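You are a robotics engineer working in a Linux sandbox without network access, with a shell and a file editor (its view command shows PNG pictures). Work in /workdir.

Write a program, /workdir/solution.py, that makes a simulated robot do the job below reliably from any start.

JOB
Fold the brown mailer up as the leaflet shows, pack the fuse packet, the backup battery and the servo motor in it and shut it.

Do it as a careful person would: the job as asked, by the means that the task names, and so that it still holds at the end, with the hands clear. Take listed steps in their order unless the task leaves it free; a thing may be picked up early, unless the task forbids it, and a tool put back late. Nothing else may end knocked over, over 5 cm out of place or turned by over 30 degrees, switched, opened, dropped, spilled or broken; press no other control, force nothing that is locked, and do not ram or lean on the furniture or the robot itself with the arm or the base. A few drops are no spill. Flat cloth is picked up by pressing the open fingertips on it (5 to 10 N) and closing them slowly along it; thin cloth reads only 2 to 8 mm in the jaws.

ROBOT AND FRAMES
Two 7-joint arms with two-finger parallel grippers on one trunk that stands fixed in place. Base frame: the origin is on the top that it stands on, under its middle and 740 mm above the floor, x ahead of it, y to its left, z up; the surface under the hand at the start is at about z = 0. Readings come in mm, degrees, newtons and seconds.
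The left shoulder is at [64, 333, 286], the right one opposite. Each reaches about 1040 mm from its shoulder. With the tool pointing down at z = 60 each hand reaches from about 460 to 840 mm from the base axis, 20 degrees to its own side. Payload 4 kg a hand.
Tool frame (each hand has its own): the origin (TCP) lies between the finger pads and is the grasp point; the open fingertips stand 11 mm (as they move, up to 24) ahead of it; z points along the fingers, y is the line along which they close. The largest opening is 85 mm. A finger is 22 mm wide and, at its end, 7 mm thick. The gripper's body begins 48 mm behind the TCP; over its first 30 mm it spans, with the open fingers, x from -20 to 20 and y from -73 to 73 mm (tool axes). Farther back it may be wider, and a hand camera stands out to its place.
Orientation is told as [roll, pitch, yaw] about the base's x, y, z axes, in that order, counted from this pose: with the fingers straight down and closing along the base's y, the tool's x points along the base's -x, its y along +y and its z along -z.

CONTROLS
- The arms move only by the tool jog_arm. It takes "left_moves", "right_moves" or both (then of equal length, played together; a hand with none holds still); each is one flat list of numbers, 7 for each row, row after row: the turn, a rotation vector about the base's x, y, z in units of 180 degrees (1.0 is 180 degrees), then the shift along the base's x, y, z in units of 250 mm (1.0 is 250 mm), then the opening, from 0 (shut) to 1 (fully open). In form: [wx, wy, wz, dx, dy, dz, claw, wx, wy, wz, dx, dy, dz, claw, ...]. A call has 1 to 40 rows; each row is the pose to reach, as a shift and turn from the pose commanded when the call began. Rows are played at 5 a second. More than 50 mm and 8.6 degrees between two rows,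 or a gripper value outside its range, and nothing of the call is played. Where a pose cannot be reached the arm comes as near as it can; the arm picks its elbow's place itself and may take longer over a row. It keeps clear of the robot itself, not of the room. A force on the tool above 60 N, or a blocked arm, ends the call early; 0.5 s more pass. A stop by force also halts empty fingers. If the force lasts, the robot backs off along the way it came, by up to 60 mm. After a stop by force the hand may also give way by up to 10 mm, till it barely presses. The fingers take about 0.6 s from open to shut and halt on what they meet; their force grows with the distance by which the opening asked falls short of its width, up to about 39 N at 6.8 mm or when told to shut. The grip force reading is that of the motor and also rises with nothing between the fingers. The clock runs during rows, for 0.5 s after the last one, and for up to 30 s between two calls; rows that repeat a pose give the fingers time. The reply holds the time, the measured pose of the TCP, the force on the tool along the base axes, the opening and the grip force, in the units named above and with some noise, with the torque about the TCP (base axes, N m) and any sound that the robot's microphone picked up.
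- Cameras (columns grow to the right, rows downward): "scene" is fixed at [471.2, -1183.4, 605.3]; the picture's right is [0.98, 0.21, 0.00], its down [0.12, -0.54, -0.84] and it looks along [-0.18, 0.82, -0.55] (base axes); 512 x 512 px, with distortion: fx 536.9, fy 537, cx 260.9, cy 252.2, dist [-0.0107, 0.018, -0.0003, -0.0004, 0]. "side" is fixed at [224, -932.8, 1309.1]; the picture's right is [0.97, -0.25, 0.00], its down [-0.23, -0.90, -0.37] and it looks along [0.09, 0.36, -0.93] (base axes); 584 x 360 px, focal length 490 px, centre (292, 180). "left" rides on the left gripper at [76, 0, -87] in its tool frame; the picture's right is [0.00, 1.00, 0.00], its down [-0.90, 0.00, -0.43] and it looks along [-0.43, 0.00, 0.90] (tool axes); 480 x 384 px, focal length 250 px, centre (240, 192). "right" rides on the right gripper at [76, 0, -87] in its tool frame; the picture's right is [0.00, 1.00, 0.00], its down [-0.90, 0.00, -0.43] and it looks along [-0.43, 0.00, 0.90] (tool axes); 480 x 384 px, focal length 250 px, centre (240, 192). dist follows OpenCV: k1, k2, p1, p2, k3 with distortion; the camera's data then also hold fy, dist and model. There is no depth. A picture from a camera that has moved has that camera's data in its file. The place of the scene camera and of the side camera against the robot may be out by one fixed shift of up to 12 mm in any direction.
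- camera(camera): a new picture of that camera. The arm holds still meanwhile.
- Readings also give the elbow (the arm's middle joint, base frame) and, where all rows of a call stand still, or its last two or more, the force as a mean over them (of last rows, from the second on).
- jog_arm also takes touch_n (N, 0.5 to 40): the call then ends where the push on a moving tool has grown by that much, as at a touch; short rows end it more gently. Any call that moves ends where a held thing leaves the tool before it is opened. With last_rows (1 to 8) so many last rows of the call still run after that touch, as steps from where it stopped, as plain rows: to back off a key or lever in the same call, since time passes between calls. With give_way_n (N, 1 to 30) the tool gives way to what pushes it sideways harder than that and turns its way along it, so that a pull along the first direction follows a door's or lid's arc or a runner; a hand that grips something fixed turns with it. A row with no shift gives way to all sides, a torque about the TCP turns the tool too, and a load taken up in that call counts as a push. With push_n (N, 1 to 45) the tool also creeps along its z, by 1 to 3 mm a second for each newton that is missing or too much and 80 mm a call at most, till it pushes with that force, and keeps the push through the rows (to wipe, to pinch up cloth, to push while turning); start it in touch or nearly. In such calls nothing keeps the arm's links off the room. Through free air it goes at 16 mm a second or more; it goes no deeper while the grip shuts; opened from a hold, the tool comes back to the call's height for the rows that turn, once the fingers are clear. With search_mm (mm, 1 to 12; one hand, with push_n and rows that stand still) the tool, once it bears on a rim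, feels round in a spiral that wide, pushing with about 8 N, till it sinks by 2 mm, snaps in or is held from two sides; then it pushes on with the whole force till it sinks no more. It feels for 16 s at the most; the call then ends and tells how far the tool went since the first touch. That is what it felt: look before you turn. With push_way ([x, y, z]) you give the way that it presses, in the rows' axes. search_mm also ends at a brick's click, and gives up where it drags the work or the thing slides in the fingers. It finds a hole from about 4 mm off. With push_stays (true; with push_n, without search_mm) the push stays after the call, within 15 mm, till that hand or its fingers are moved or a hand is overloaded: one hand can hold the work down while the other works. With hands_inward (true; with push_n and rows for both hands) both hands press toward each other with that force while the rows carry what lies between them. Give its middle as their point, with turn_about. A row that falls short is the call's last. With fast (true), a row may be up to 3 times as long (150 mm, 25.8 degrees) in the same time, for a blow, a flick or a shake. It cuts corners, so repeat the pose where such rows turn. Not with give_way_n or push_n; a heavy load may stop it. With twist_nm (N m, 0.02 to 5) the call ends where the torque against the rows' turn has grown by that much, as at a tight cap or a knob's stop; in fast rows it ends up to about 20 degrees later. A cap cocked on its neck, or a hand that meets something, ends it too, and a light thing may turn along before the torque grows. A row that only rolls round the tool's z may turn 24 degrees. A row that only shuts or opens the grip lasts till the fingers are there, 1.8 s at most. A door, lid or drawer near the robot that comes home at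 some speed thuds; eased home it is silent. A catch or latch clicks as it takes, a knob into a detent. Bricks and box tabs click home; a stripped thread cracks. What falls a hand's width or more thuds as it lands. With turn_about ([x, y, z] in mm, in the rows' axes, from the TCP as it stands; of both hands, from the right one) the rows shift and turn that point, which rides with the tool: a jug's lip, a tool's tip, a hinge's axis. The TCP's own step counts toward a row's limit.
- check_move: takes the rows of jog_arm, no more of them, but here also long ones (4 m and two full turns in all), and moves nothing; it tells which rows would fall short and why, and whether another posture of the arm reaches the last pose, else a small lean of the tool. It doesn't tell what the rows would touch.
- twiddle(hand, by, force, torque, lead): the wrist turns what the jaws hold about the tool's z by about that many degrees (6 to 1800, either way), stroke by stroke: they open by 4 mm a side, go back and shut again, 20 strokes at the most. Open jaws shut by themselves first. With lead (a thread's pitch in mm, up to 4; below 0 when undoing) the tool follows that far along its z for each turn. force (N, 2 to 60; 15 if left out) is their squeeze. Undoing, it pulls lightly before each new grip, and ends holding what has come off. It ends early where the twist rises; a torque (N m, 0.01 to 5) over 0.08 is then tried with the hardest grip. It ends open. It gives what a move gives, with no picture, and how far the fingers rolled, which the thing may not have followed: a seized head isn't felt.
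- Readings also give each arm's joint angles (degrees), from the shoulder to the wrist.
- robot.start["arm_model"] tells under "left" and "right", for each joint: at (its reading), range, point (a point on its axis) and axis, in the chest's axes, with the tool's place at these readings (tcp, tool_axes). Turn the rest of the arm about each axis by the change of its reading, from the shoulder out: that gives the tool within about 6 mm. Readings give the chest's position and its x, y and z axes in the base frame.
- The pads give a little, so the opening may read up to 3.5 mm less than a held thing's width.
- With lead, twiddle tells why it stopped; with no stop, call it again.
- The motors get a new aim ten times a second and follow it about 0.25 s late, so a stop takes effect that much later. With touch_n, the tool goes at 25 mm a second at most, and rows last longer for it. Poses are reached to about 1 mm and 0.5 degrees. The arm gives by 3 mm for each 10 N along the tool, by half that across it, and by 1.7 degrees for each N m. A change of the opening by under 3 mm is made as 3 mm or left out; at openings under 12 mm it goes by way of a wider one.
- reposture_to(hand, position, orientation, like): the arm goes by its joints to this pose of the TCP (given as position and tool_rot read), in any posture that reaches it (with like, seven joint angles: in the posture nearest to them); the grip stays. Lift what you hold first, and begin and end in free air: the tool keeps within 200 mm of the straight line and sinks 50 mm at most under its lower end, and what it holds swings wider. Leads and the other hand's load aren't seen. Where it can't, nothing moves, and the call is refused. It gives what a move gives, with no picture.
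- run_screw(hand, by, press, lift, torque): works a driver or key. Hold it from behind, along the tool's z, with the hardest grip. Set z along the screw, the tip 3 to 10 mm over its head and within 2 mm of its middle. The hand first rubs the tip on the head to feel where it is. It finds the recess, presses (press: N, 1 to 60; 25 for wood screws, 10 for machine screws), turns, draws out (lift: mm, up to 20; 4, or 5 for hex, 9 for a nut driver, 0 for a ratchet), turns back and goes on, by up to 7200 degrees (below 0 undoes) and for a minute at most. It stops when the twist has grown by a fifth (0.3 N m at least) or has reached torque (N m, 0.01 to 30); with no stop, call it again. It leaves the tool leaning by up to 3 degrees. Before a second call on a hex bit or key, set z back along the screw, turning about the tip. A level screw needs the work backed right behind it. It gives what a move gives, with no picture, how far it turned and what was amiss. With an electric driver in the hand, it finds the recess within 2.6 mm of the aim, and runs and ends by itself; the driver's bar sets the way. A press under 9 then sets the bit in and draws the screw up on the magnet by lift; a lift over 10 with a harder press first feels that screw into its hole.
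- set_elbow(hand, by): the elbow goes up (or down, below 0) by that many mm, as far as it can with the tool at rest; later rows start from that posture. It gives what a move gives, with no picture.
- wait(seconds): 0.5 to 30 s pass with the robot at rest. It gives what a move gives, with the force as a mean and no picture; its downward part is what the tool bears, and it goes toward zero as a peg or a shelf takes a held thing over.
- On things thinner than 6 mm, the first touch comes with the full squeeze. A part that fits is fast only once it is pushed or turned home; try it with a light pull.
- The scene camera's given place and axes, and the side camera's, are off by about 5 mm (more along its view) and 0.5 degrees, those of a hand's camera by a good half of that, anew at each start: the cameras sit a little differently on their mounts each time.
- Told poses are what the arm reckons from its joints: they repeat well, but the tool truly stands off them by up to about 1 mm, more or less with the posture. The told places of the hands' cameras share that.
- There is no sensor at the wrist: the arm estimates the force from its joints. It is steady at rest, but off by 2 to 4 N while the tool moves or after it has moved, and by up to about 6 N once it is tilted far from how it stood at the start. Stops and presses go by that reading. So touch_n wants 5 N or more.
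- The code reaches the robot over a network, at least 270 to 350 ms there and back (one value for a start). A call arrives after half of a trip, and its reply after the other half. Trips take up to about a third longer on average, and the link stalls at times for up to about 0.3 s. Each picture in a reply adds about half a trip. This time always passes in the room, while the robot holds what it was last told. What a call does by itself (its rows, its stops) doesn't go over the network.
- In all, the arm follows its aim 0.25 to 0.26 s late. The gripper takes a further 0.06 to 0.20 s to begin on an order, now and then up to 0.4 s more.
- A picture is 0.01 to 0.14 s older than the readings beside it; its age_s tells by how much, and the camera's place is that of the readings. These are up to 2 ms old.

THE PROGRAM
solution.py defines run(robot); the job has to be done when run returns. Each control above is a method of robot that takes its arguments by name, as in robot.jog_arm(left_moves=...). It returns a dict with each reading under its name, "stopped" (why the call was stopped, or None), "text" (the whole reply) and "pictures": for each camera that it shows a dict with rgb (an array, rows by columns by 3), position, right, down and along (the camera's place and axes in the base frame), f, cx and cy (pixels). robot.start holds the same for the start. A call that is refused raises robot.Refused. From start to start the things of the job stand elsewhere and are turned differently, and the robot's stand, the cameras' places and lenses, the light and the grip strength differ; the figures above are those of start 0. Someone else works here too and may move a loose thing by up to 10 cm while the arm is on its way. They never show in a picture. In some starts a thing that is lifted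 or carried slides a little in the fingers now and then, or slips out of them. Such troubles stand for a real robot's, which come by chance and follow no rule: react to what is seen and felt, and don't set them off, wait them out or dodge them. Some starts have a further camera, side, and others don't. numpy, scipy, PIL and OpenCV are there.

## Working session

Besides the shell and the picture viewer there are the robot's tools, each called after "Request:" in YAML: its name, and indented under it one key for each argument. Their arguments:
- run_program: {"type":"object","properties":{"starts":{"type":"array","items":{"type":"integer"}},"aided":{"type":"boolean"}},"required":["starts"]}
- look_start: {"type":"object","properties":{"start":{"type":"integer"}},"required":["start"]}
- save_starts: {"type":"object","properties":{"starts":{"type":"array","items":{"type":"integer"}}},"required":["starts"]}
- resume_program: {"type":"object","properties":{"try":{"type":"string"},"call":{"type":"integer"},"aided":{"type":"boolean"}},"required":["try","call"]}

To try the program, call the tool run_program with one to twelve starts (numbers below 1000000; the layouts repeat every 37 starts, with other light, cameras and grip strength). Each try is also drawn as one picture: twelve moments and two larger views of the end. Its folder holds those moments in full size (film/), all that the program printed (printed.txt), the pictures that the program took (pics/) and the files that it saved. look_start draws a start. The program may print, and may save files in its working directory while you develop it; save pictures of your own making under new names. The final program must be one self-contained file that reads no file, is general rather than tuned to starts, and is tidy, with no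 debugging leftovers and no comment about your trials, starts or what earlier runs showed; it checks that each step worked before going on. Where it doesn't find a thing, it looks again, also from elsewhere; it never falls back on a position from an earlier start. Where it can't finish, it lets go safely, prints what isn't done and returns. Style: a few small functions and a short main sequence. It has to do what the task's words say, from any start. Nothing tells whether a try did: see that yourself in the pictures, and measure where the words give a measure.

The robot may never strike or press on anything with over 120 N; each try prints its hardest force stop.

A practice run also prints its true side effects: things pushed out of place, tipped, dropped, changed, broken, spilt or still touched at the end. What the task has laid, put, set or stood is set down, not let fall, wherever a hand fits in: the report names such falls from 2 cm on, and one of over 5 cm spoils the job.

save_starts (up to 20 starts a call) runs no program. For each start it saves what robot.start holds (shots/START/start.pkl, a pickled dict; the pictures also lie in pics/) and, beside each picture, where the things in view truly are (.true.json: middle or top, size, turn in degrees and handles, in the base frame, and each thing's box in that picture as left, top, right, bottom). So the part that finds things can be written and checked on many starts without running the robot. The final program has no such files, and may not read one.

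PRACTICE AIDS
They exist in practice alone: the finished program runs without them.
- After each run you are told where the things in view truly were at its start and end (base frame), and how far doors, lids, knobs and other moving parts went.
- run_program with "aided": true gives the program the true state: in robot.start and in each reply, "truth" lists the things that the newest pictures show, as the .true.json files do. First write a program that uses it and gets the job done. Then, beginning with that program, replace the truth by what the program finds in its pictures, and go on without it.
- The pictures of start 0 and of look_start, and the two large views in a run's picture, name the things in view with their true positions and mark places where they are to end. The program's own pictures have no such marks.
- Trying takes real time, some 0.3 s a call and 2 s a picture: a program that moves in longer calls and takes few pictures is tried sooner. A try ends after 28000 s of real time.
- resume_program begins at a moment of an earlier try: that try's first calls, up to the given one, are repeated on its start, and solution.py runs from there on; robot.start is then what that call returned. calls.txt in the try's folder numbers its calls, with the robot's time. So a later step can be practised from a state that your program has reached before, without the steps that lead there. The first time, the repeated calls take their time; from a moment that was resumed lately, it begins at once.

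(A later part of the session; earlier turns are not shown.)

```bash
cd /workdir; ls; wc -l core.py sight.py steps.py dev.py; cat sight.py
```

```text
allfake.out
allfake.py
build.sh
cal.py
cal2.py
cal3.py
cal4.py
cal5.py
core.py
dev.py
e1.py
e2.py
e3.py
ed.py
fake.py
fing.py
geo.py
lay.py
lg.sh
lib.py
mont.py
old
ov.py
pics
res.py
runs
seq.py
seq1.py
seq2.py
seq3.py
shots
sight.py
solution.py
start0
steps.py
t1.py
t2.py
t3.py
t4.py
t5.py
tab.py
tf2.init
tf2.py
tryfake.py
v
vis.py
vt.py
vt2.py
x1.py
x2.py
x3.py
  228 core.py
  218 sight.py
  746 steps.py
   45 dev.py
 1237 total


# ---------------------------------------------------------------- the mailer's shape

SIDES = {-1: 'left', 1: 'right'}


def cut_out():
    """Each panel of the flat mailer: the panel it hangs on, the way it points from its crease,
    and its outline, which begins on that crease."""
    def whole(*half):
        return [*half, *[(-u, v) for u, v in half[::-1]]]

    panels = {'base': (None, (0, 1), whole((98, -57.5), (98, 57.5))),
              'front': ('base', (0, -1), whole((95, -57.5), (95, -119.5))),
              'back': ('base', (0, 1), whole((95, 57.5), (95, 120.5))),
              'lid': ('back', (0, 1), whole((87, 120.5), (87, 232))),
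              'tuck': ('lid', (0, 1), whole((83, 232), (83, 268), (78, 281), (65, 287)))}
    ear = np.array([(95, 60), (148, 60), (148, 100), (123, 115), (95, 117)])
    for side, name in SIDES.items():
        for part, parent, outline in (
                ('front ear', 'front', ear * [1, -1]), ('back ear', 'back', ear),
                ('wing', 'lid', [(87, 122), (107, 131), (122, 144), (134, 160), (141, 173), (141, 204), (87, 223)]),
                ('wall', 'base', [(98, -57.5), (161.3, -57.5), (161.3, 57.5), (98, 57.5)]),
                ('rim', name + ' wall', [(161.3, -57.5), (168, -55), (168, 55), (161.3, 57.5)]),
                ('inner wall', name + ' rim', [(168, -55), (229, -52), (229, 52), (168, 55)])):
            panels[f'{name} {part}'] = (parent, (side, 0), np.multiply(outline, [side, 1]))
    return {name: (parent, np.cross([*way, 0], [0, 0, 1]), np.c_[outline, np.full(len(outline), 1.5)])
            for name, (parent, way, outline) in panels.items()}


PANELS = cut_out()


def shape(box, folds):
    """The panels' corners in the base frame, with the creases folded by so many degrees."""
    placed, corners = {None: (np.eye(3), np.zeros(3))}, []
    for name, (parent, axis, outline) in PANELS.items():
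        turn, shift = placed[parent]
        fold = cv2.Rodrigues(np.radians(folds.get(name, 0.)) * axis)[0]
        turn, shift = placed[name] = turn @ fold, shift + turn @ (outline[0] - fold @ outline[0])
        corners.append(box.world(outline @ turn.T + shift))
    return corners


def edge_weights():
    """Matrices that give points along the panels' edges, and the edges' ways, from all corners."""
    count = sum(len(outline) for *_, outline in PANELS.values())
    points, ways, first = [], [], 0
    for *_, outline in PANELS.values():
        for i in range(len(outline)):
            j = (i + 1) % len(outline)
            a, b = np.eye(count)[[first + i, first + j]]
            for t in np.linspace(0, 1, int(np.linalg.norm(outline[j] - outline[i]) // 5) + 2)[1:-1]:
                points.append(a + t * (b - a))
                ways.append(b - a)
        first += len(outline)
    return np.array(points), np.array(ways)


EDGE_POINTS, EDGE_WAYS = edge_weights()


# ---------------------------------------------------------------- seeing

OWN_FINGERS = np.array([(0, 372), (150, 278), (195, 270), (210, 212), (270, 212), (285, 270), (330, 278),
                        (480, 372), (480, 384), (0, 384)])


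def ramp(x, low, high):
    return np.clip((x - low) / (high - low), 0, 1)


def sample(image, pixels):
    x, y = np.moveaxis(np.float32(pixels), -1, 0)
    return cv2.remap(np.float32(image), x, y, cv2.INTER_LINEAR)


class View:
    """A hand camera's picture, taken with shut fingers, and what in it has the colour of card."""

    def __init__(self, picture, mount):
        self.picture, self.mount = picture, mount
        rgb = cv2.GaussianBlur(np.float32(picture['rgb']), (0, 0), .6) + 2
        self.clear = cv2.fillPoly(np.ones(rgb.shape[:2], np.float32), [OWN_FINGERS], 0)
        pixels = rgb[self.clear > 0]
        self.rgb = rgb / np.median(pixels[pixels[:, 2] > np.percentile(pixels[:, 2], 70)], axis=0)
        r, g, b = np.moveaxis(np.log(self.rgb), -1, 0)
        self.card = ramp(r - b, .07, .33) * ramp(g - b, 0, .08) * ramp(r - g, -.03, .04) * ramp(r - 2 * g + b, .25, .1)
        self.votes = (2 * self.card - 1) * self.clear * ramp(self.rgb.max(axis=2), .2, .3)

    def pixels(self, points, mount=None):
        """Where points show. The mount's error is a turn (degrees) and a shift in the camera's axes;
        its last number tells by how many pixels card looks larger than it is."""
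        mount, picture = self.mount if mount is None else mount, self.picture
        seen = (points - picture['position']) @ np.c_[picture['right'], picture['down'], picture['along']]
        seen = seen @ cv2.Rodrigues(np.radians(mount[:3]))[0] + mount[3:6]
        return seen[..., :2] / np.maximum(seen[..., 2:], 20) * picture['f'] + [picture['cx'] - .5, picture['cy'] - .5]

    def plan(self, image, xy, half, z=0, step=1.):
        """The image as seen from straight above, round xy; rows run along y and columns along x."""
        x, y = np.meshgrid(*[middle + np.arange(-half, half + step / 2, step) for middle in xy])
        return sample(image, self.pixels(np.dstack([x, y, np.full_like(x, z)])))

    def covered(self, corners):
        mask = np.zeros(self.card.shape, np.uint8)
        for panel in corners:
            cv2.fillPoly(mask, [np.int32(self.pixels(panel) * 16)], 1, shift=4)
        return mask

    def outline(self, corners, reach):
        """For the edge points on the mailer's outline: their numbers, outward normals, the card's edge
        nearest to them along those, and how plain that edge is."""
        points, ways = (weights @ np.vstack(corners) for weights in (EDGE_POINTS, EDGE_WAYS))
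        at = self.pixels(points)
        normals = (self.pixels(points + .01 * ways) - at) @ spin(90)
        normals /= np.linalg.norm(normals, axis=1)[:, None] + 1e-9
        inside = sample(self.covered(corners), at[:, None] + [[-2.5], [2.5]] * normals[:, None]) @ [1, -1]
        normals *= np.sign(inside)[:, None]
        offsets = np.arange(-reach - 2, reach + 2.1, .5)
        rays = at[:, None] + offsets[:, None] * normals[:, None]
        card = sample(self.card, rays)
        drops = card[:, :-8] - card[:, 8:]
        best = np.argmax(drops - .01 * abs(offsets[4:-4]), axis=1)
        near = np.take_along_axis(card, best[:, None] + np.arange(9), axis=1)
        plain = near[:, 0] - near[:, -1]
        edge = offsets[best] + np.clip((near - near[:, -1:]).sum(axis=1) / np.maximum(plain, .1) - .5, 0, 8) / 2
        keep = np.flatnonzero((abs(inside) > .9) & (sample(abs(self.votes) + 4 * self.card * (1 - self.card)
                                                           * self.clear, rays)[:, len(offsets) // 2 + 4:].min(axis=1) > .3))
        return keep, normals[keep], (at + edge[:, None] * normals)[keep], plain[keep]


def search(view, box, folds, turns):
    """The place near box, turned by one of turns, where the mailer's silhouette covers most card."""
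    votes, best = view.plan(view.votes, box.xy, 520, step=4), (-np.inf, box)
    for turn in turns:
        frame = Frame(*box.xy, box.yaw + turn)
        silhouette = np.zeros((171, 171), np.float32)
        eye = view.picture['position']
        for panel in shape(frame, folds):
            shadow = eye[:2] + (panel[:, :2] - eye[:2]) / np.maximum(1 - panel[:, 2:] / eye[2], .4)
            cv2.fillPoly(silhouette, [np.int32((shadow - box.xy + 340) * 4)], 1, shift=4)
        _, score, _, at = cv2.minMaxLoc(cv2.matchTemplate(votes, silhouette, cv2.TM_CCORR))
        best = max(best, (score, Frame(*(box.xy + np.multiply(at, 4) - 180), frame.yaw)), key=lambda x: x[0])
    return best[1]


def scan(view, box, folds, crease):
    """The fold of a crease, near what is expected or short of it, at which the silhouette covers most card."""
    def score(change):
        return (view.votes * view.covered(shape(box, {**folds, crease: expected + change}))).sum() - 3 * abs(change)

    expected = folds.get(crease, 0)
    return expected + max(range(-min(105, int(expected) + 21), 36, 3), key=score)


def fit(views, box, folds, creases=(), mount=False):
    """Lays the mailer's outline on the card's edges in the views. Gives its place, its folds with the named
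    creases measured, and the share of the outline that matches. Creases that are neither flat nor held square
    may give meanwhile. With mount, the camera's seat is measured too."""
    def unpack(x, names):
        return Frame(*x[:3]), {**folds, **dict(zip(names, x[10:]))}

    def misfit(x):
        points = EDGE_POINTS @ np.vstack(shape(*unpack(x, loose)))
        return np.concatenate([((view.pixels(points[numbers], x[3:10]) - edges) * normals).sum(axis=1) + x[9]
                               for view, (numbers, normals, edges, _) in zip(views, found)])

    loose = [*creases, *[name for name in folds if name not in creases and folds[name] not in (0, 90)]]
    x = start = np.r_[box.xy, box.yaw, views[0].mount, [folds.get(name, 0.) for name in loose]]
    leeway = np.r_[30, 30, 10, np.array([.1, .1, .1, 1, 1, 1, .2]) * (1 if mount else 1e-3), np.full(len(loose), 10)]
    for reach in (10, 6, 4, 3):
        found = [view.outline(shape(*unpack(x, loose)), reach) for view in views]
        plain = np.concatenate([edges[3] for edges in found]) > .45
        for _ in range(4):
            errors = misfit(x)
            slopes = np.column_stack([(misfit(x + .01 * e) - errors) * 100 for e in np.eye(len(x))])
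            weighted = slopes.T * plain / (1 + (errors * 4 / reach) ** 2)
            x = x - np.linalg.solve(weighted @ slopes + np.diag(leeway ** -2.),
                                    weighted @ errors + (x - start) / leeway ** 2)
        if mount:
            views[0].mount[:] = x[3:10]
    return *unpack(x, creases), np.sum(plain & (abs(misfit(x)) < 1.5)) / max(len(plain), 100)


# What the top of each thing looks like round the spot where it is gripped, as patches: colour, weight,
# size and middle. The servo is gripped beside its shaft.
LOOKS = {'fuse packet': [('red', 2, (62, 13), (0, 11.5)), ('red', -1, (74, 25), (0, 11.5)),
                         ('dark', 1.6, (29, 9), (0, -12)), ('dark', -.8, (58, 9), (0, -12)),
                         ('card', -.5, (58, 20), (0, -7))],
         'backup battery': [('green', 1.5, (52, 33), (0, 0)), ('green', -2, (41, 19), (0, 0)),
                            ('green', -.5, (64, 45), (0, 0))],
         'servo motor': [('blue', 2, (31, 23), (-9, -5)), ('blue', -1, (45, 37), (-9, -5)),
                         ('black', .6, (36, 9), (-9, 12.5)), ('black', -.6, (36, 9), (-9, -22.5))]}
CORNERS = np.array([(-.5, -.5), (.5, -.5), (.5, .5), (-.5, .5)])


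def find_thing(view, name, xy, half=130, top=17):
    """How well a thing's top shows within half of xy, from 0 to 1, and where, with u along its length."""
    step = half / 130
    r, g, b = np.moveaxis(np.log(view.rgb), -1, 0)
    colours = {'red': ramp(r - 2 * g + b, .06, .22) * ramp(r - b, 0, .1), 'green': ramp(g - np.maximum(r, b), .05, .25),
               'blue': ramp(b - r, .25, .6) * ramp(b - g, .1, .25), 'dark': ramp(g, -.1, -.7),
               'black': ramp(b, -.6, -1), 'card': view.card}
    seen = view.clear * ramp(view.rgb.max(axis=2), .08, .14)
    plans = {colour: view.plan(colours[colour] * seen, xy, half, top, step) for colour, *_ in LOOKS[name]}
    size, best = int(42 / step), (0, None)
    for yaw in range(0, 360, 3):
        grid = Frame(0, 0, yaw).local(np.mgrid[-size:size + 1, -size:size + 1].T * step)
        patterns = dict.fromkeys(plans, 0)
        for colour, weight, extent, middle in LOOKS[name]:
            inside = ramp(abs(grid - middle) - np.divide(extent, 2), step / 2, -step / 2).prod(axis=2)
            patterns[colour] = patterns[colour] + weight * np.float32(inside)
        match = sum(cv2.matchTemplate(plans[colour], patterns[colour], cv2.TM_CCORR) for colour in plans)
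        _, score, _, at = cv2.minMaxLoc(match / sum(p[p > 0].sum() for p in patterns.values()))
        if score > best[0]:
            best = score, Frame(*(xy + (np.add(at, size)) * step - half), yaw)
    return best
```

```bash
cd /workdir; cat core.py; cat dev.py; cat build.sh
```

```text
"""Folds the mailer up, packs the three spares in it and shuts it."""
import re
from contextlib import contextmanager, suppress

import cv2
import numpy as np
from scipy.spatial.transform import Rotation

BASES = {'left': np.array([60., 330.]), 'right': np.array([60., -330.])}
TOOL_DOWN = np.diag([-1., 1., -1.])
FRONT, BACK, RIGHTWARD = -90, 90, 0     # where a hand's camera stands out, in the mailer's frame


class Unfinished(Exception):
    """A step could not be done."""


def spin(degrees):
    c, s = np.cos(np.radians(degrees)), np.sin(np.radians(degrees))
    return np.array([[c, -s], [s, c]])


def polar(radius, degrees):
    return radius * spin(degrees)[:, 0]


def unit(vector):
    return np.divide(vector, np.linalg.norm(vector))


def wrap(degrees, span=360):
    return (degrees + span / 2) % span - span / 2


class Frame:
    """A place and a turn on the table. The mailer's u runs along it, its v toward the lid."""

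    def __init__(self, x, y, yaw):
        self.xy, self.yaw = np.array([x, y], float), float(yaw)

    def world(self, points):
        points = np.array(points, float)
        points[..., :2] = points[..., :2] @ spin(self.yaw).T + self.xy
        return points

    def local(self, points):
        points = np.array(points, float)
        points[..., :2] = (points[..., :2] - self.xy) @ spin(self.yaw)
        return points

    def way(self, u, v):
        return spin(self.yaw) @ [u, v]

    def pose(self, at, lean=(0, 0), camera=FRONT, claw=0., spot=(0, 0)):
        """A hand's pose: fingertips, lean of the wrist, heading of the camera, opening, and
        the spot at the fingertips, along the tool's x and y, that is meant."""
        return np.r_[self.world(at), self.way(*lean), self.yaw + camera, claw, spot]


def shifted(pose, way=(0, 0), up=0):
    return pose + np.r_[way, up, np.zeros(6)]


def raised(pose, by):
    return shifted(pose, up=by)


def at_least(pose, z):
    return raised(pose, max(0, z - pose[2]))


def with_claw(pose, claw):
    return np.r_[pose[:6], claw, pose[7:]]


def finger_reach(claw):
    return 24 - 13 * claw ** 2.2


def tool_of(pose):
    """The TCP's position and axes for a pose."""
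    lean = Rotation.from_rotvec(np.radians([-pose[4], pose[3], 0]))
    axes = (lean * Rotation.from_euler('z', pose[5] - 180, degrees=True)).as_matrix() @ TOOL_DOWN
    return pose[:3] - axes @ [*pose[7:], finger_reach(pose[6])], axes


def pose_of(tips, axes, fingers):
    up = -axes[:, 2]
    lean = up[:2] / max(np.hypot(*up[:2]), 1e-9) * np.degrees(np.arccos(min(up[2], 1.)))
    upright = Rotation.from_rotvec(np.radians([lean[1], -lean[0], 0])).apply(axes[:, 0])
    return np.r_[tips, lean, np.degrees(np.arctan2(upright[1], upright[0])), fingers]


def swung(pose, hinge, way, degrees):
    """The pose turned about a level hinge."""
    turn = Rotation.from_rotvec(np.radians(degrees) * np.r_[way, 0])
    return pose_of(hinge + turn.apply(pose[:3] - hinge), turn.as_matrix() @ tool_of(pose)[1], pose[6:])


class Arms:
    """Moves both hands through poses and keeps the newest readings."""

    def __init__(self, robot):
        self.robot, self.reply = robot, robot.start
        self.aim = {hand: self.measured(hand, [min(1., self.gap(hand) / 85), 0, 0]) for hand in BASES}
        self.mounts = {hand: np.zeros(7) for hand in BASES}
        self.clicks = 0

    def read(self, reply):
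        self.reply = reply
        self.clicks += reply['text'].count('click')

    def gap(self, hand):
        return self.reply[hand + '_finger_gap']

    def measured(self, hand, fingers=None):
        claw, *spot = fingers or self.aim[hand][6:]
        turn = Rotation.from_euler('xyz', self.reply[hand + '_tool_rot'], degrees=True)
        axes = turn.as_matrix() @ TOOL_DOWN
        tips = self.reply[hand + '_position'] + axes @ [*spot, finger_reach(claw)]
        return self.unwound(hand, pose_of(tips, axes, [claw, *spot]))

    @staticmethod
    def unwound(hand, pose):
        """The same pose, counted so that the wrist never turns through its stop on the way there."""
        way = pose[:2] + 5 * pose[3:5] - BASES[hand]
        away = np.degrees(np.arctan2(way[1], way[0]))
        return np.r_[pose[:5], away + wrap(pose[5] - away), pose[6:]]

    def rows(self, paths, step, turn):
        rows = {hand: [self.aim[hand]] for hand in paths}
        for i in range(max(map(len, paths.values()))):
            legs = {hand: (rows[hand][-1], self.unwound(hand, path[min(i, len(path) - 1)]))
                    for hand, path in paths.items()}
            count = 1
            for a, b in legs.values():
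                swing = np.hypot(np.linalg.norm(b[3:5] - a[3:5]), b[5] - a[5]) * 1.1
                shift = np.linalg.norm(b[:3] - a[:3]) + np.linalg.norm(b[7:] - a[7:]) + .3 * swing
                count = max(count, int(np.ceil(shift / step)), int(np.ceil(swing / turn)))
            for hand, (a, b) in legs.items():
                rows[hand] += list(np.linspace(a, b, count + 1)[1:])
        return {hand: poses[1:] for hand, poses in rows.items()}

    def play(self, rows, **options):
        moves = {}
        for hand, poses in rows.items():
            place, axes = tool_of(self.aim[hand])
            moves[hand + '_moves'] = flat = []
            for pose in poses:
                p, a = tool_of(pose)
                row = np.r_[Rotation.from_matrix(a @ axes.T).as_rotvec() / np.pi, (p - place) / 250]
                flat += [float(x) for x in row] + [float(np.clip(pose[6], 0, 1))]
            self.aim[hand] = pose
        self.read(self.robot.jog_arm(**moves, **options))
        stopped = self.reply['stopped'] or ('out of reach' if 'out of reach' in self.reply['text'] else None)
        for hand in rows:
            if stopped or 'push_n' in options:
                self.aim[hand] = self.measured(hand)
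        return stopped

    def move(self, paths, step=40., turn=8., rest=0, loaded=False, **options):
        """Plays the hands' paths together. Tells whether a touch, or a load that slipped out, ended the move.
        Card that comes off the fingers doesn't end it."""
        rows = {hand: poses + poses[-1:] * rest for hand, poses in self.rows(paths, step, turn).items()}
        while all(rows.values()):
            stopped = self.play({hand: poses[:40] for hand, poses in rows.items()}, **options)
            emptied = 'left the tool' in self.reply['text']
            if not stopped:
                rows = {hand: poses[40:] for hand, poses in rows.items()}
            elif emptied and not loaded:
                row = int(re.search(r'stopped in row (\d+)', self.reply['text'])[1])
                rows = self.rows({hand: poses[row - 1:] for hand, poses in rows.items()}, step, turn)
            elif emptied or 'touch_n' in options:
                return True
            else:
                raise Unfinished(f'a hand was held up ({stopped})')
        return False

    def go(self, hand, *path, **options):
        return self.move({hand: path}, **options)

    def travel(self, paths, **options):
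        """A move that ends in free air; what the arms then read is taken as their place."""
        self.move(paths, **options)
        for hand in paths:
            self.aim[hand] = self.measured(hand)

    def fly(self, hand, *path, **options):
        self.travel({hand: path}, **options)

    def touch(self, hand):
        """Goes down until the fingertips bear on something, and tells whether they do."""
        return self.go(hand, raised(self.aim[hand], -26), touch_n=6, step=3.5)

    def level(self, hand):
        """Sets the fingertips on the bench, or level with it beyond its edge, and tells their height."""
        if not self.touch(hand):
            self.fly(hand, at_least(self.aim[hand], 0))
        return self.aim[hand][2]

    def pin(self, hand, force=27, brace=(0, 0)):
        """Presses down on what is under the fingertips until this hand moves again.
        The arm's give is allowed for, so that the fingers drag only as hard as brace asks."""
        if not self.touch(hand):
            raise Unfinished('the fingers met nothing to bear on')
        along = tool_of(self.aim[hand])[1][:, 2]
        give = 1.2 * np.eye(3) - .6 * np.outer(along, along)
        aside = (give @ [*brace, -force])[:2]
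        self.go(hand, shifted(self.aim[hand], aside, -force / 2), step=8, rest=5,
                push_n=force, push_stays=True, push_way=[0, 0, -1])
        self.aim[hand] = shifted(self.aim[hand], aside, -force)

    def unpin(self, hand, *path):
        self.fly(hand, raised(self.measured(hand), 4), *path, step=25)

    def repose(self, hand, joints):
        """Brings the arm into the posture nearest to joints, with the hand where it is."""
        self.read(self.robot.reposture_to(hand=hand, position=self.reply[hand + '_position'],
                                          orientation=self.reply[hand + '_tool_rot'], like=joints))
        self.aim[hand] = self.measured(hand)

    def wait(self, seconds):
        self.read(self.robot.wait(seconds=seconds))

    def view(self, hand, *path):
        """What the hand's camera sees at the end of path."""
        self.fly(hand, *path)
        return View(self.robot.camera(camera=hand)['pictures'][hand], self.mounts[hand])


import pickle, os
np.set_printoptions(precision=1, suppress=True, linewidth=200)
LOG = []; TRUTH = {}; SHORTS = []
def log(*a):
    LOG.append(' '.join(map(str, a)))
    if os.environ.get('FAKE'): return
    open('log.txt', 'a').write(LOG[-1] + '\n')
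SHORT = lambda n: ''.join(w[0] for w in n.split()).upper() if n.count(' ') > 1 else n.split()[0]
class Logged:
    def __init__(s, r): s.r = r; s.start = r.start; s.Refused = r.Refused; s.n = 0; s.truth = r.start.get('truth'); s.clock = r.start['clock']
    def __getattr__(s, name):
        f = getattr(s.r, name)
        def call(**k):
            rep = f(**k); s.n += 1; s.truth = rep.get('truth'); s.clock = rep.get('clock', s.clock)
            if 'left_elbow' in rep and not os.environ.get('FAKE'): open('joints.txt', 'a').write('%d %s\n' % (s.n, ' '.join('%s %s' % (np.round(rep[h + '_joint angles']).astype(int).tolist(), np.round(rep[h + '_elbow']).astype(int).tolist()) for h in ('left', 'right'))))
            extra = [l for l in rep['text'].split('\n') if l and not l.startswith(('clock', 'left_', 'right_', 'chest', 'left joints', 'right joints', 'stops so far'))]
            if extra and name != 'camera' and not ('touch_n' in k and 'changed by as much' in rep['text'] and len(extra) == 1): log('   #%d %s' % (s.n, name), [e[:170] for e in extra])
            return rep
        return call
def note(arms, tag, place=None, hand=None, view=None, guess=None, creases=None, **values):
    T = {x['name']: x for x in (arms.robot.truth or [])}; s = '#%d t%.0f %s' % (arms.robot.n, arms.robot.clock, tag)
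    t = T.get(values.get('name', 'brown mailer'))
    if t and place is not None: s += ' err%s' % np.r_[place.local(t['centre'][:2]), wrap(t['yaw'] - place.yaw, 180)].round(1) + (' tilt %s' % t['tilt'] if t.get('tilt') else '')
    elif place is not None: s += ' at%s' % np.r_[place.xy, place.yaw].round(1)
    s += ' ' + ' '.join('%s=%s' % (k, v if isinstance(v, str) else np.round(v, 2)) for k, v in values.items())
    if 'name' not in values: s += ' | ' + ' '.join('%s=%.0f' % (SHORT(n[13:]), x['now']) for n, x in sorted(T.items()) if n.startswith('brown mailer ') and abs(x.get('now', 0)) > 1.5)
    if hand:
        F = np.array(arms.reply[hand + '_ft_force'], float); F[:2] = F[:2] @ spin(place.yaw)
        s += ' | %s %s F%s gap %s J3 %.0f' % (hand[0], place.local(arms.measured(hand)[:3]).round(0).astype(int), F.round(0).astype(int), arms.gap(hand), arms.reply[hand + '_joint angles'][2])
        o = 'left' if hand == 'right' else 'right'
        if tag in ('edge', 'curl', 'upright', 'press', 'latched'): s += ' o%s' % place.local(arms.measured(o)[:3]).round(0).astype(int)
    log(s)
    if view is not None and not os.environ.get('FAKE'):
        pickle.dump(dict(pic=view.picture, mount=view.mount.copy(), truth=arms.robot.truth, tag=tag, creases=creases, values=values, place=place and (*place.xy, place.yaw),
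                         guess=guess and (*guess.xy, guess.yaw), folds=guess and dict(guess.folds)), open('v%03d.pkl' % arms.robot.n, 'wb'))
def finish(arms): log('end')

def resumed(arms, folds, shift=(0, 0), mount=None):
    t = [x for x in arms.robot.start['truth'] if x['name'] == 'brown mailer'][0]
    box = Mailer(Frame(*t['centre'][:2], t['yaw'])); box.nudge(*shift); box.folds = dict(folds)
    if mount is not None: arms.mounts['right'][:] = mount
    return box
EARS = {'front': 90, 'back': 82, 'lid': 10, 'left front ear': 82, 'left back ear': 80, 'right front ear': 82, 'right back ear': 80}
#!/bin/bash
# build.sh dev|final [extra.py]
if [ "$1" = final ]; then cat core.py sight.py steps.py | grep -v '# dev$' > solution.py; else cat core.py sight.py steps.py dev.py $2 > solution.py; fi
python3 -c "import ast;ast.parse(open('solution.py').read())"
```

```bash
cd /workdir; sed -n 1,400p steps.py
```

```text
# ---------------------------------------------------------------- finding the work

BENCH = Frame(0, 0, -45)                # u runs along the bench's front edge, v toward the leaflet
RESTS = {'left': BENCH.pose((170, 90, 280), (-10, 0), RIGHTWARD), 'right': BENCH.pose((620, -90, 300), camera=RIGHTWARD)}
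LOOKOUTS = [BENCH.pose((620, -90, 330), (0, -15), BACK), BENCH.pose((600, -70, 170), camera=RIGHTWARD),
            BENCH.pose((560, -30, 330), (0, 15), FRONT)]
READY_JOINTS = {'left': [76, 8, 0, 100, 6, 64, -33], 'right': [-43, 5, 0, 95, -15, 80, 90]}
# Where the mailer is put so that both hands can reach what is to be folded next.
FOR_BACK, FOR_SIDES, FOR_LID = Frame(272, -456, -70), Frame(385, -335, -55), Frame(412, -298, -50)
STRIP = 800                             # the bench's u of the strip that the folding leaves free


class Mailer(Frame):
    """Where the mailer lies, and how far its creases are folded."""

    def __init__(self, place):
        super().__init__(*place.xy, place.yaw)
        self.folds = {}

    def put(self, place):
        self.xy, self.yaw = place.xy, place.yaw

    def nudge(self, u, v):
        self.xy = self.world([u, v])

    def off(self, place):
        """About how far its ends are from where they would be at place."""
        return np.linalg.norm(place.xy - self.xy) + 2 * abs(wrap(place.yaw - self.yaw))


def get_ready(arms):
    arms.travel({'left': [RESTS['left']], 'right': [LOOKOUTS[0]]})
    for hand, joints in READY_JOINTS.items():
        arms.repose(hand, joints)


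def survey(arms):
    """Finds the flat mailer, and measures by it how the right camera sits on its mount."""
    for attempt in range(3):
        arms.mounts['right'][:] = 0
        views = [arms.view('right', raised(pose, 25 * attempt)) for pose in LOOKOUTS]
        guess = search(views[-1], Frame(*BENCH.world([480, -70]), 0), {}, range(0, 360, 5))
        place, _, share = fit(views, guess, {}, mount=True)
        note(arms, 'survey', place, share=share, mount=arms.mounts['right'])  # dev
        if share > .7:
            return Mailer(place), views
    raise Unfinished('the flat mailer was not found')


def measure(view, box, creases, held):
    """The best fit of the mailer to a view: where it is expected, near there or, unless it is held, anywhere."""
    best = None, None, 0
    for turns in (range(-6, 7, 3), None, range(-45, 46, 3))[:2 if held else 3]:
        place, folds = search(view, box, box.folds, turns) if turns else box, dict(box.folds)
        for crease in creases:
            folds[crease] = scan(view, place, folds, crease)
        best = max(best, fit([view], place, folds, creases), key=lambda found: found[2])
        if best[2] > .7:
            break
    return best


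def inspect(arms, box, viewpoint, creases=(), hand='right', held=False):
    """Measures the named creases and, unless a hand holds it, the mailer's place, seen from viewpoint(box)."""
    for attempt in range(4):
        view = arms.view(hand, raised(viewpoint(box), 50 * (attempt % 2)))
        place, folds, share = measure(view, box, creases, held)
        note(arms, 'inspect', place, view=view, guess=box, creases=creases, share=share, **{c: folds[c] for c in creases if folds})  # dev
        if share < .5:
            continue
        moved, box.folds = box.off(place), folds
        if not held:
            box.put(place)
        if held or moved < 30:
            return view
    raise Unfinished('the mailer does not look as it should')


def room_lean(box, u, v):
    """A lean along the mailer that keeps the right wrist off its own base."""
    base = box.local(BASES['right'])
    return np.interp(np.hypot(u - base[0], v - base[1]), [200, 290], [20, 0]) * np.sign(u - base[0])


def over_base(box):
    return box.pose((80, -10, 160), (room_lean(box, 80, -10), 0), RIGHTWARD)


def beside_lid(box):
    return box.pose((140, -30, 160), camera=RIGHTWARD)


def beside_wall(box, side):
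    return box.pose((side * 180, 10, 150), (side * 15, 0), FRONT + side * 65)


def over_wing(box, side):
    return box.pose((side * 100 - 50, 10, 205), camera=RIGHTWARD)


def across_lid(box):
    return box.pose((130, 15, 225), (35, 0), RIGHTWARD)


def before_box(box):
    return box.pose((0, -45, 140), (0, -12))


def into_box(box):
    return box.pose((0, -15, 130), (0, -12))


# ---------------------------------------------------------------- holding and moving the mailer

def pinch(arms, hand, grip):
    """Shuts the jaws on a standing wall."""
    arms.go(hand, grip)
    note(arms, 'pinch', gap=arms.gap(hand))  # dev
    if not 1.5 < arms.gap(hand) < 5:
        raise Unfinished('the jaws missed the wall')


def slide(arms, box, goal):
    """Moves the mailer over the bench by its front wall."""
    def grip(frame, z, claw):
        return frame.pose((65, -57.5, z), (room_lean(frame, 65, -57.5), 0), RIGHTWARD, claw)

    turn = wrap(goal.yaw - box.yaw)
    drawn = BENCH.world([BENCH.local(goal.xy)[0], BENCH.local(box.xy)[1]])      # first away from what lies beside it
    way = [Frame(*drawn + (goal.xy - drawn) * min(1, share * max(1, abs(turn) / 60)), box.yaw + turn * share)
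           for share in np.linspace(0, 1, int(abs(turn) // 6) + 2)]
    arms.fly('right', grip(box, 95, .6), grip(box, 38, .6))
    pinch(arms, 'right', grip(box, 38, 0))
    arms.go('right', *[grip(frame, 38, 0) for frame in way], step=25)
    arms.go('right', grip(goal, 38, .4))
    arms.fly('right', grip(goal, 100, .4))
    box.put(goal)


def bring(arms, box, goal, viewpoint, creases=()):
    """Makes sure that the mailer lies at goal, and measures how it lies there."""
    for _ in range(3):
        inspect(arms, box, viewpoint, creases)
        if box.off(goal) < 18:
            return
        slide(arms, box, goal)
    raise Unfinished('the mailer could not be moved')


@contextmanager
def front_held(arms, box, side, u):
    """The hand of that side holds the mailer by its front wall meanwhile."""
    hand = SIDES[side]

    def grip(z, claw):
        return box.pose((side * (u + (z - 38) * .4), -57.5, z), (side * 22, 0), RIGHTWARD, claw)

    arms.fly(hand, grip(130, .5), grip(38, .5))
    pinch(arms, hand, grip(38, 0))
    sprung, box.folds['front'] = box.folds['front'], 90
    yield
    box.folds['front'] = sprung
    arms.fly(hand, grip(38, .5), grip(38, .5), grip(130, .5), box.pose((side * 190, -40, 140), (side * 20, 0), RIGHTWARD))


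# ---------------------------------------------------------------- the three things

# Each thing's length and width, the opening that takes it, and its u in the box.
THINGS = {'fuse packet': (62, 36, 50, -52), 'backup battery': (52, 33, 47, 52), 'servo motor': (54, 35, 52, 0)}


def locate(arms, name, views=()):
    """Where a thing lies: by the views, else by new ones from the lookouts."""
    for pose in (None, *LOOKOUTS[::-1], raised(LOOKOUTS[1], 160)):
        if pose is not None:
            views = [arms.view('right', at_least(arms.aim['right'], 300), at_least(pose, 300), pose)]
        score, place = max((find_thing(view, name, BENCH.world([640, -30]), 300) for view in views),
                           key=lambda found: found[0], default=(0, None))
        note(arms, 'locate', place, name=name, score=score)  # dev
        if score > .5:
            return place
    raise Unfinished(f'the {name} was not found')


def thing_grip(place, z, gap):
    """The jaws across a thing's width, with the camera turned away from the leaflet."""
    heading = BENCH.yaw - 50 + wrap(place.yaw - BENCH.yaw + 50, 180)
    return Frame(*place.xy, heading + 90).pose((0, 0, z), (0, -12), FRONT, gap / 85)


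def sight(arms, name, place):
    """Brings the right hand over a thing, and follows it if it has been moved."""
    for _ in range(5):
        view = arms.view('right', thing_grip(place, 120, 0))
        score, seen = find_thing(view, name, place.xy)
        note(arms, 'sight', seen, view=view, name=name, score=score)  # dev
        if score > .45 and np.linalg.norm(seen.xy - place.xy) < 30:
            return seen
        place = seen if score > .45 else locate(arms, name)
    raise Unfinished(f'the {name} was not found')


def holds(arms, name):
    return abs(arms.gap('right') - THINGS[name][1]) < 7.5


def pick_up(arms, name, place):
    """Takes a thing in the right hand's jaws, and tells where it lay."""
    _, width, opening, _ = THINGS[name]
    for _ in range(4):
        place = sight(arms, name, place)
        arms.fly('right', thing_grip(place, 80, opening), thing_grip(place, 32, opening))
        if not arms.go('right', thing_grip(place, 6.5, opening), step=5, touch_n=8):
            arms.go('right', thing_grip(place, 6.5, width - 10), rest=2)
            note(arms, 'gripped', name=name, gap=arms.gap('right'))  # dev
            if holds(arms, name):
                return place
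            arms.go('right', thing_grip(place, 6.5, opening), rest=1)
        arms.fly('right', thing_grip(place, 60, opening))
    raise Unfinished(f'the {name} could not be picked up')


def set_down(arms, name, way, descent):
    """Carries the held thing along way and lowers it along descent until it bears. If it meets something
    too soon it is taken back to where it lay. Tells whether it was set down where it should."""
    def carry(poses, **options):
        if holds(arms, name):
            arms.go('right', *[with_claw(pose, (width - 10) / 85) for pose in poses], loaded=True, **options)

    width, origin = THINGS[name][1], arms.aim['right']
    carry(way)
    carry(descent, step=5, touch_n=6)
    note(arms, 'set', name=name, gap=arms.gap('right'), z=arms.aim['right'][2])  # dev
    arrived = holds(arms, name) and arms.aim['right'][2] < 30
    if not arrived:
        carry([at_least(arms.aim['right'], way[-1][2]), *way[::-1], raised(origin, 20)])
        carry([raised(origin, -6)], step=5, touch_n=6)
    free = with_claw(raised(arms.aim['right'], .5), (arms.gap('right') + 8) / 85)
    arms.go('right', free, rest=2)
    arms.fly('right', *[with_claw(pose, free[6]) for pose in descent[-2::-1] if arrived], at_least(free, 100), step=25)
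    return arrived


def in_the_way(name, place):
    corners = BENCH.local(place.world(CORNERS * THINGS[name][:2]))
    return corners[:, 0].min() < STRIP - 32


def free_spot(name, places):
    """The place on the free strip that is nearest to a thing and clear of the others."""
    spots = [BENCH.world([STRIP, v]) for v in range(-205, 151, 5)]
    others = [place.xy for other, place in places.items() if other != name]
    spots = [xy for xy in spots if np.linalg.norm(others - xy, axis=1).min() >= 85]
    return Frame(*min(spots, key=lambda xy: np.linalg.norm(xy - places[name].xy)), BENCH.yaw - 90)


def make_room(arms, views):
    """Sets the things that lie where the mailer needs room aside, and tells where all of them lie."""
    for _ in range(6):
        places = {name: locate(arms, name, views) for name in THINGS}
        strays = [name for name in THINGS if in_the_way(name, places[name])]
        if not strays:
            return places
        for name in strays:
            places[name] = place = pick_up(arms, name, places[name])
            places[name] = spot = free_spot(name, places)
            if not set_down(arms, name, [thing_grip(place, 32, 0), thing_grip(spot, 32, 0)], [thing_grip(spot, 0, 0)]):
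                break
        views = [arms.view('right', LOOKOUTS[2])]
    raise Unfinished('the things could not be set aside')


def pack(arms, box, name, places):
    u = THINGS[name][3]

    def inside(z, share):
        pose = box.pose((u * share, min(0, 10 - z / 4), z), (0, -12))
        return swung(pose, pose[:3], box.way(0, 1), -16 * u / 52)

    def packed():
        score, seen = find_thing(inspect(arms, box, into_box), name, box.xy, top=20)
        note(arms, 'packed', seen, name=name, score=score)  # dev
        return score > .4 and np.all(abs(box.local(seen.xy)) < [76, 44])

    if packed():
        return True
    places[name] = place = pick_up(arms, name, places[name])
    lift = 32 if box.local(place.xy)[0] > 220 else 90
    way = [thing_grip(place, lift, 0), box.pose((160, -20, 90), (0, -12)), inside(90, .6), inside(75, .7)]
    set_down(arms, name, way, [inside(60, .8), inside(24, 1), inside(3, 1)])
    return packed()


# ---------------------------------------------------------------- front and back wall

def drag_clear(arms, box):
    """Drags the flat mailer along until its front ear can rise without meeting the right arm's base."""
    for _ in range(6):
        inspect(arms, box, over_base, ['front'] if box.folds else [])
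        u, v = box.local(BASES['right'])
        beside = max(-119.5 - v, v + 10, 0)
        short = np.sqrt(max(70 ** 2 - beside ** 2, 0)) + 148 - abs(u)
        if beside > 70 or short < 6:
            return
        start, way = box.pose((60, 0, 12), (room_lean(box, 60, 0), 0), RIGHTWARD), -np.sign(u) * (short + 3)
        arms.fly('right', start)
        arms.touch('right')
        arms.go('right', arms.aim['right'], shifted(arms.aim['right'], box.way(1.5 * way, 0)),
                step=6, rest=2, push_n=12, push_way=[0, 0, -1])
        box.nudge(way, 0)
        note(arms, 'dragged', box, short=short)  # dev
        arms.fly('right', raised(arms.aim['right'], 40))
    raise Unfinished('the mailer could not be drawn clear of the arm')


def raise_front(arms, box):
    """The left hand holds the base down. The right one lifts the wall by friction on its edge,
    gets under it and folds it well past upright, for the card springs back."""
    drag_clear(arms, box)
    left, right, inward = unit(box.local(BASES['left'])), box.local(BASES['right']), box.way(0, 1)
    u = max((-70, -35, 35, 70), key=lambda u: 3 * min(np.hypot(u - right[0], 126 + right[1]), 290) - u * left[0])
    hold = box.pose((u + 45 * left[0], 35, 16), 35 * left, np.degrees(np.arctan2(left[1], left[0])) - 90)

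    def at(out, z, lean=0):
        return box.pose((u, -57.5 - out, z), (room_lean(box, u, -126), -lean), FRONT, spot=(-11, 0))

    def arc(fold):
        return at(*polar(48, fold) + [1.5, 2], np.interp(fold, [60, 90], [0, 15]))

    arms.fly('right', at(69, 200), at(69, 60))
    arms.travel({'right': [at(69, 60), at(69, 9)], 'left': [shifted(hold, 60 * unit(hold[3:5]), 200), hold]})
    arms.pin('left', brace=-7 * inward)
    table = arms.level('right')
    if box.folds.get('front', 0) < 45:
        push = dict(push_n=17, push_way=[*inward, 0])
        arms.go('right', at(58, table), step=3, rest=5, **push)
        note(arms, 'edge', box, hand='right')  # dev
        lift = [polar(62, fold) for fold in range(3, 61, 3)]
        arms.go('right', *[shifted(arms.aim['right'], inward * (62 - out), z) for out, z in lift], **push)
        note(arms, 'lifted', box, hand='right')  # dev
    else:
        arms.go('right', at(45, 30), at(25, 45), step=12)
    arms.go('right', *map(arc, (*range(80, 141, 10), 143)), step=12)
    arms.wait(10)
    note(arms, 'over', box)  # dev
    arms.fly('right', arc(115), arc(90), at(25, 55, 15), at(25, 95, 5), step=20)
    arms.unpin('left', raised(hold, 70), FOR_BACK.pose((-280, 60, 150), (-30, 0), RIGHTWARD))
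    box.folds.update({'front': 84, 'left front ear': -6, 'right front ear': -6})
    inspect(arms, box, over_base, ['front'])
    return box.folds['front'] > 68


def raise_back(arms, box):
    """The left hand holds the left wall down. The right one lifts the far edge of the tuck, swings
    back wall and lid up as one, and then folds the back wall's crease well past upright."""
    def pad(out, z, lean):
        return box.pose((-40, 57.5 + out, z), (0, lean), RIGHTWARD, .6, (0, -25.5))

    def tip(out, z, lean):
        return box.pose((-20, 57.5 + out, z), (0, lean), RIGHTWARD, 0, (0, 6))

    def edge(fold):
        radius, lean = np.interp(fold, [0, 10, 25], [225, 224, 219]), np.interp(fold, [22, 40], [8, 20])
        return pad(*polar(radius, fold) + [0, table], lean)

    def under(fold):
        lean, (out, z) = np.interp(fold, [60, 110], [25, 0]), polar(np.interp(fold, [15, 60], [224, 232]), fold)
        return pad(*[out, z] - polar(min(26, (z - table - 3) / np.cos(np.radians(lean))), 90 - lean), lean)

    def arc(fold):
        return tip(*polar(46, fold) + [1.5, 2], np.interp(fold, [110, 160], [30, 5]))

    standing = box.folds.get('back', 0) > 30
    bring(arms, box, FOR_BACK, beside_lid if standing else over_base, ['front'])
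    hold, near = box.pose((-140, -15, 20), (-35, 0), RIGHTWARD), box.pose((-250, 0, 70), (-35, 0), RIGHTWARD)
    arms.fly('left', near, raised(hold, 20), hold)
    arms.pin('left', brace=box.way(0, 3))
    if standing:
        arms.fly('right', raised(beside_lid(box), 120), tip(100, 280, 0))
    else:
        arms.fly('right', pad(200, 120, 8), pad(238, 30, 8), pad(238, 9, 8))
        table = arms.level('right')
        arms.go('right', pad(227, table, 8), step=3, rest=5, push_n=8, push_way=[*box.way(0, -1), 0])
        note(arms, 'edge', box, hand='right')  # dev
        box.nudge(0, np.clip(box.local(arms.aim['right'][:2])[1] - 287, -4, 4))
        arms.go('right', *map(edge, (*np.arange(1, 11, 1.5), *range(13, 35, 3))), rest=2)
        note(arms, 'c46', box, hand='right')  # dev
        arms.fly('right', pad(205, 115, 14), pad(228, 85, 14), pad(236, 50, 20), pad(234, table + 3, 25), step=20)
        note(arms, 'rested', box, hand='right')  # dev
        arms.go('right', *map(under, (*range(2, 21, 3), *range(25, 46, 5), *range(51, 76, 6), *range(82, 111, 7))))
        note(arms, 'p110', box, hand='right')  # dev
        arms.go('right', under(100), under(90), pad(0, 260, 10))
    arms.go('right', tip(150, 240, 25), tip(195, 170, 35), tip(175, 90, 40))
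    arms.go('right', tip(120, 55, 40), tip(50, 46, 40), step=25)
    arms.go('right', tip(1.5, 46, 38), step=20, turn=6)
    arms.go('right', *map(arc, (100, 110, 120, 130, 140, 150, 158, 164)), step=12)
    arms.wait(12)
    note(arms, 'over', box)  # dev
```

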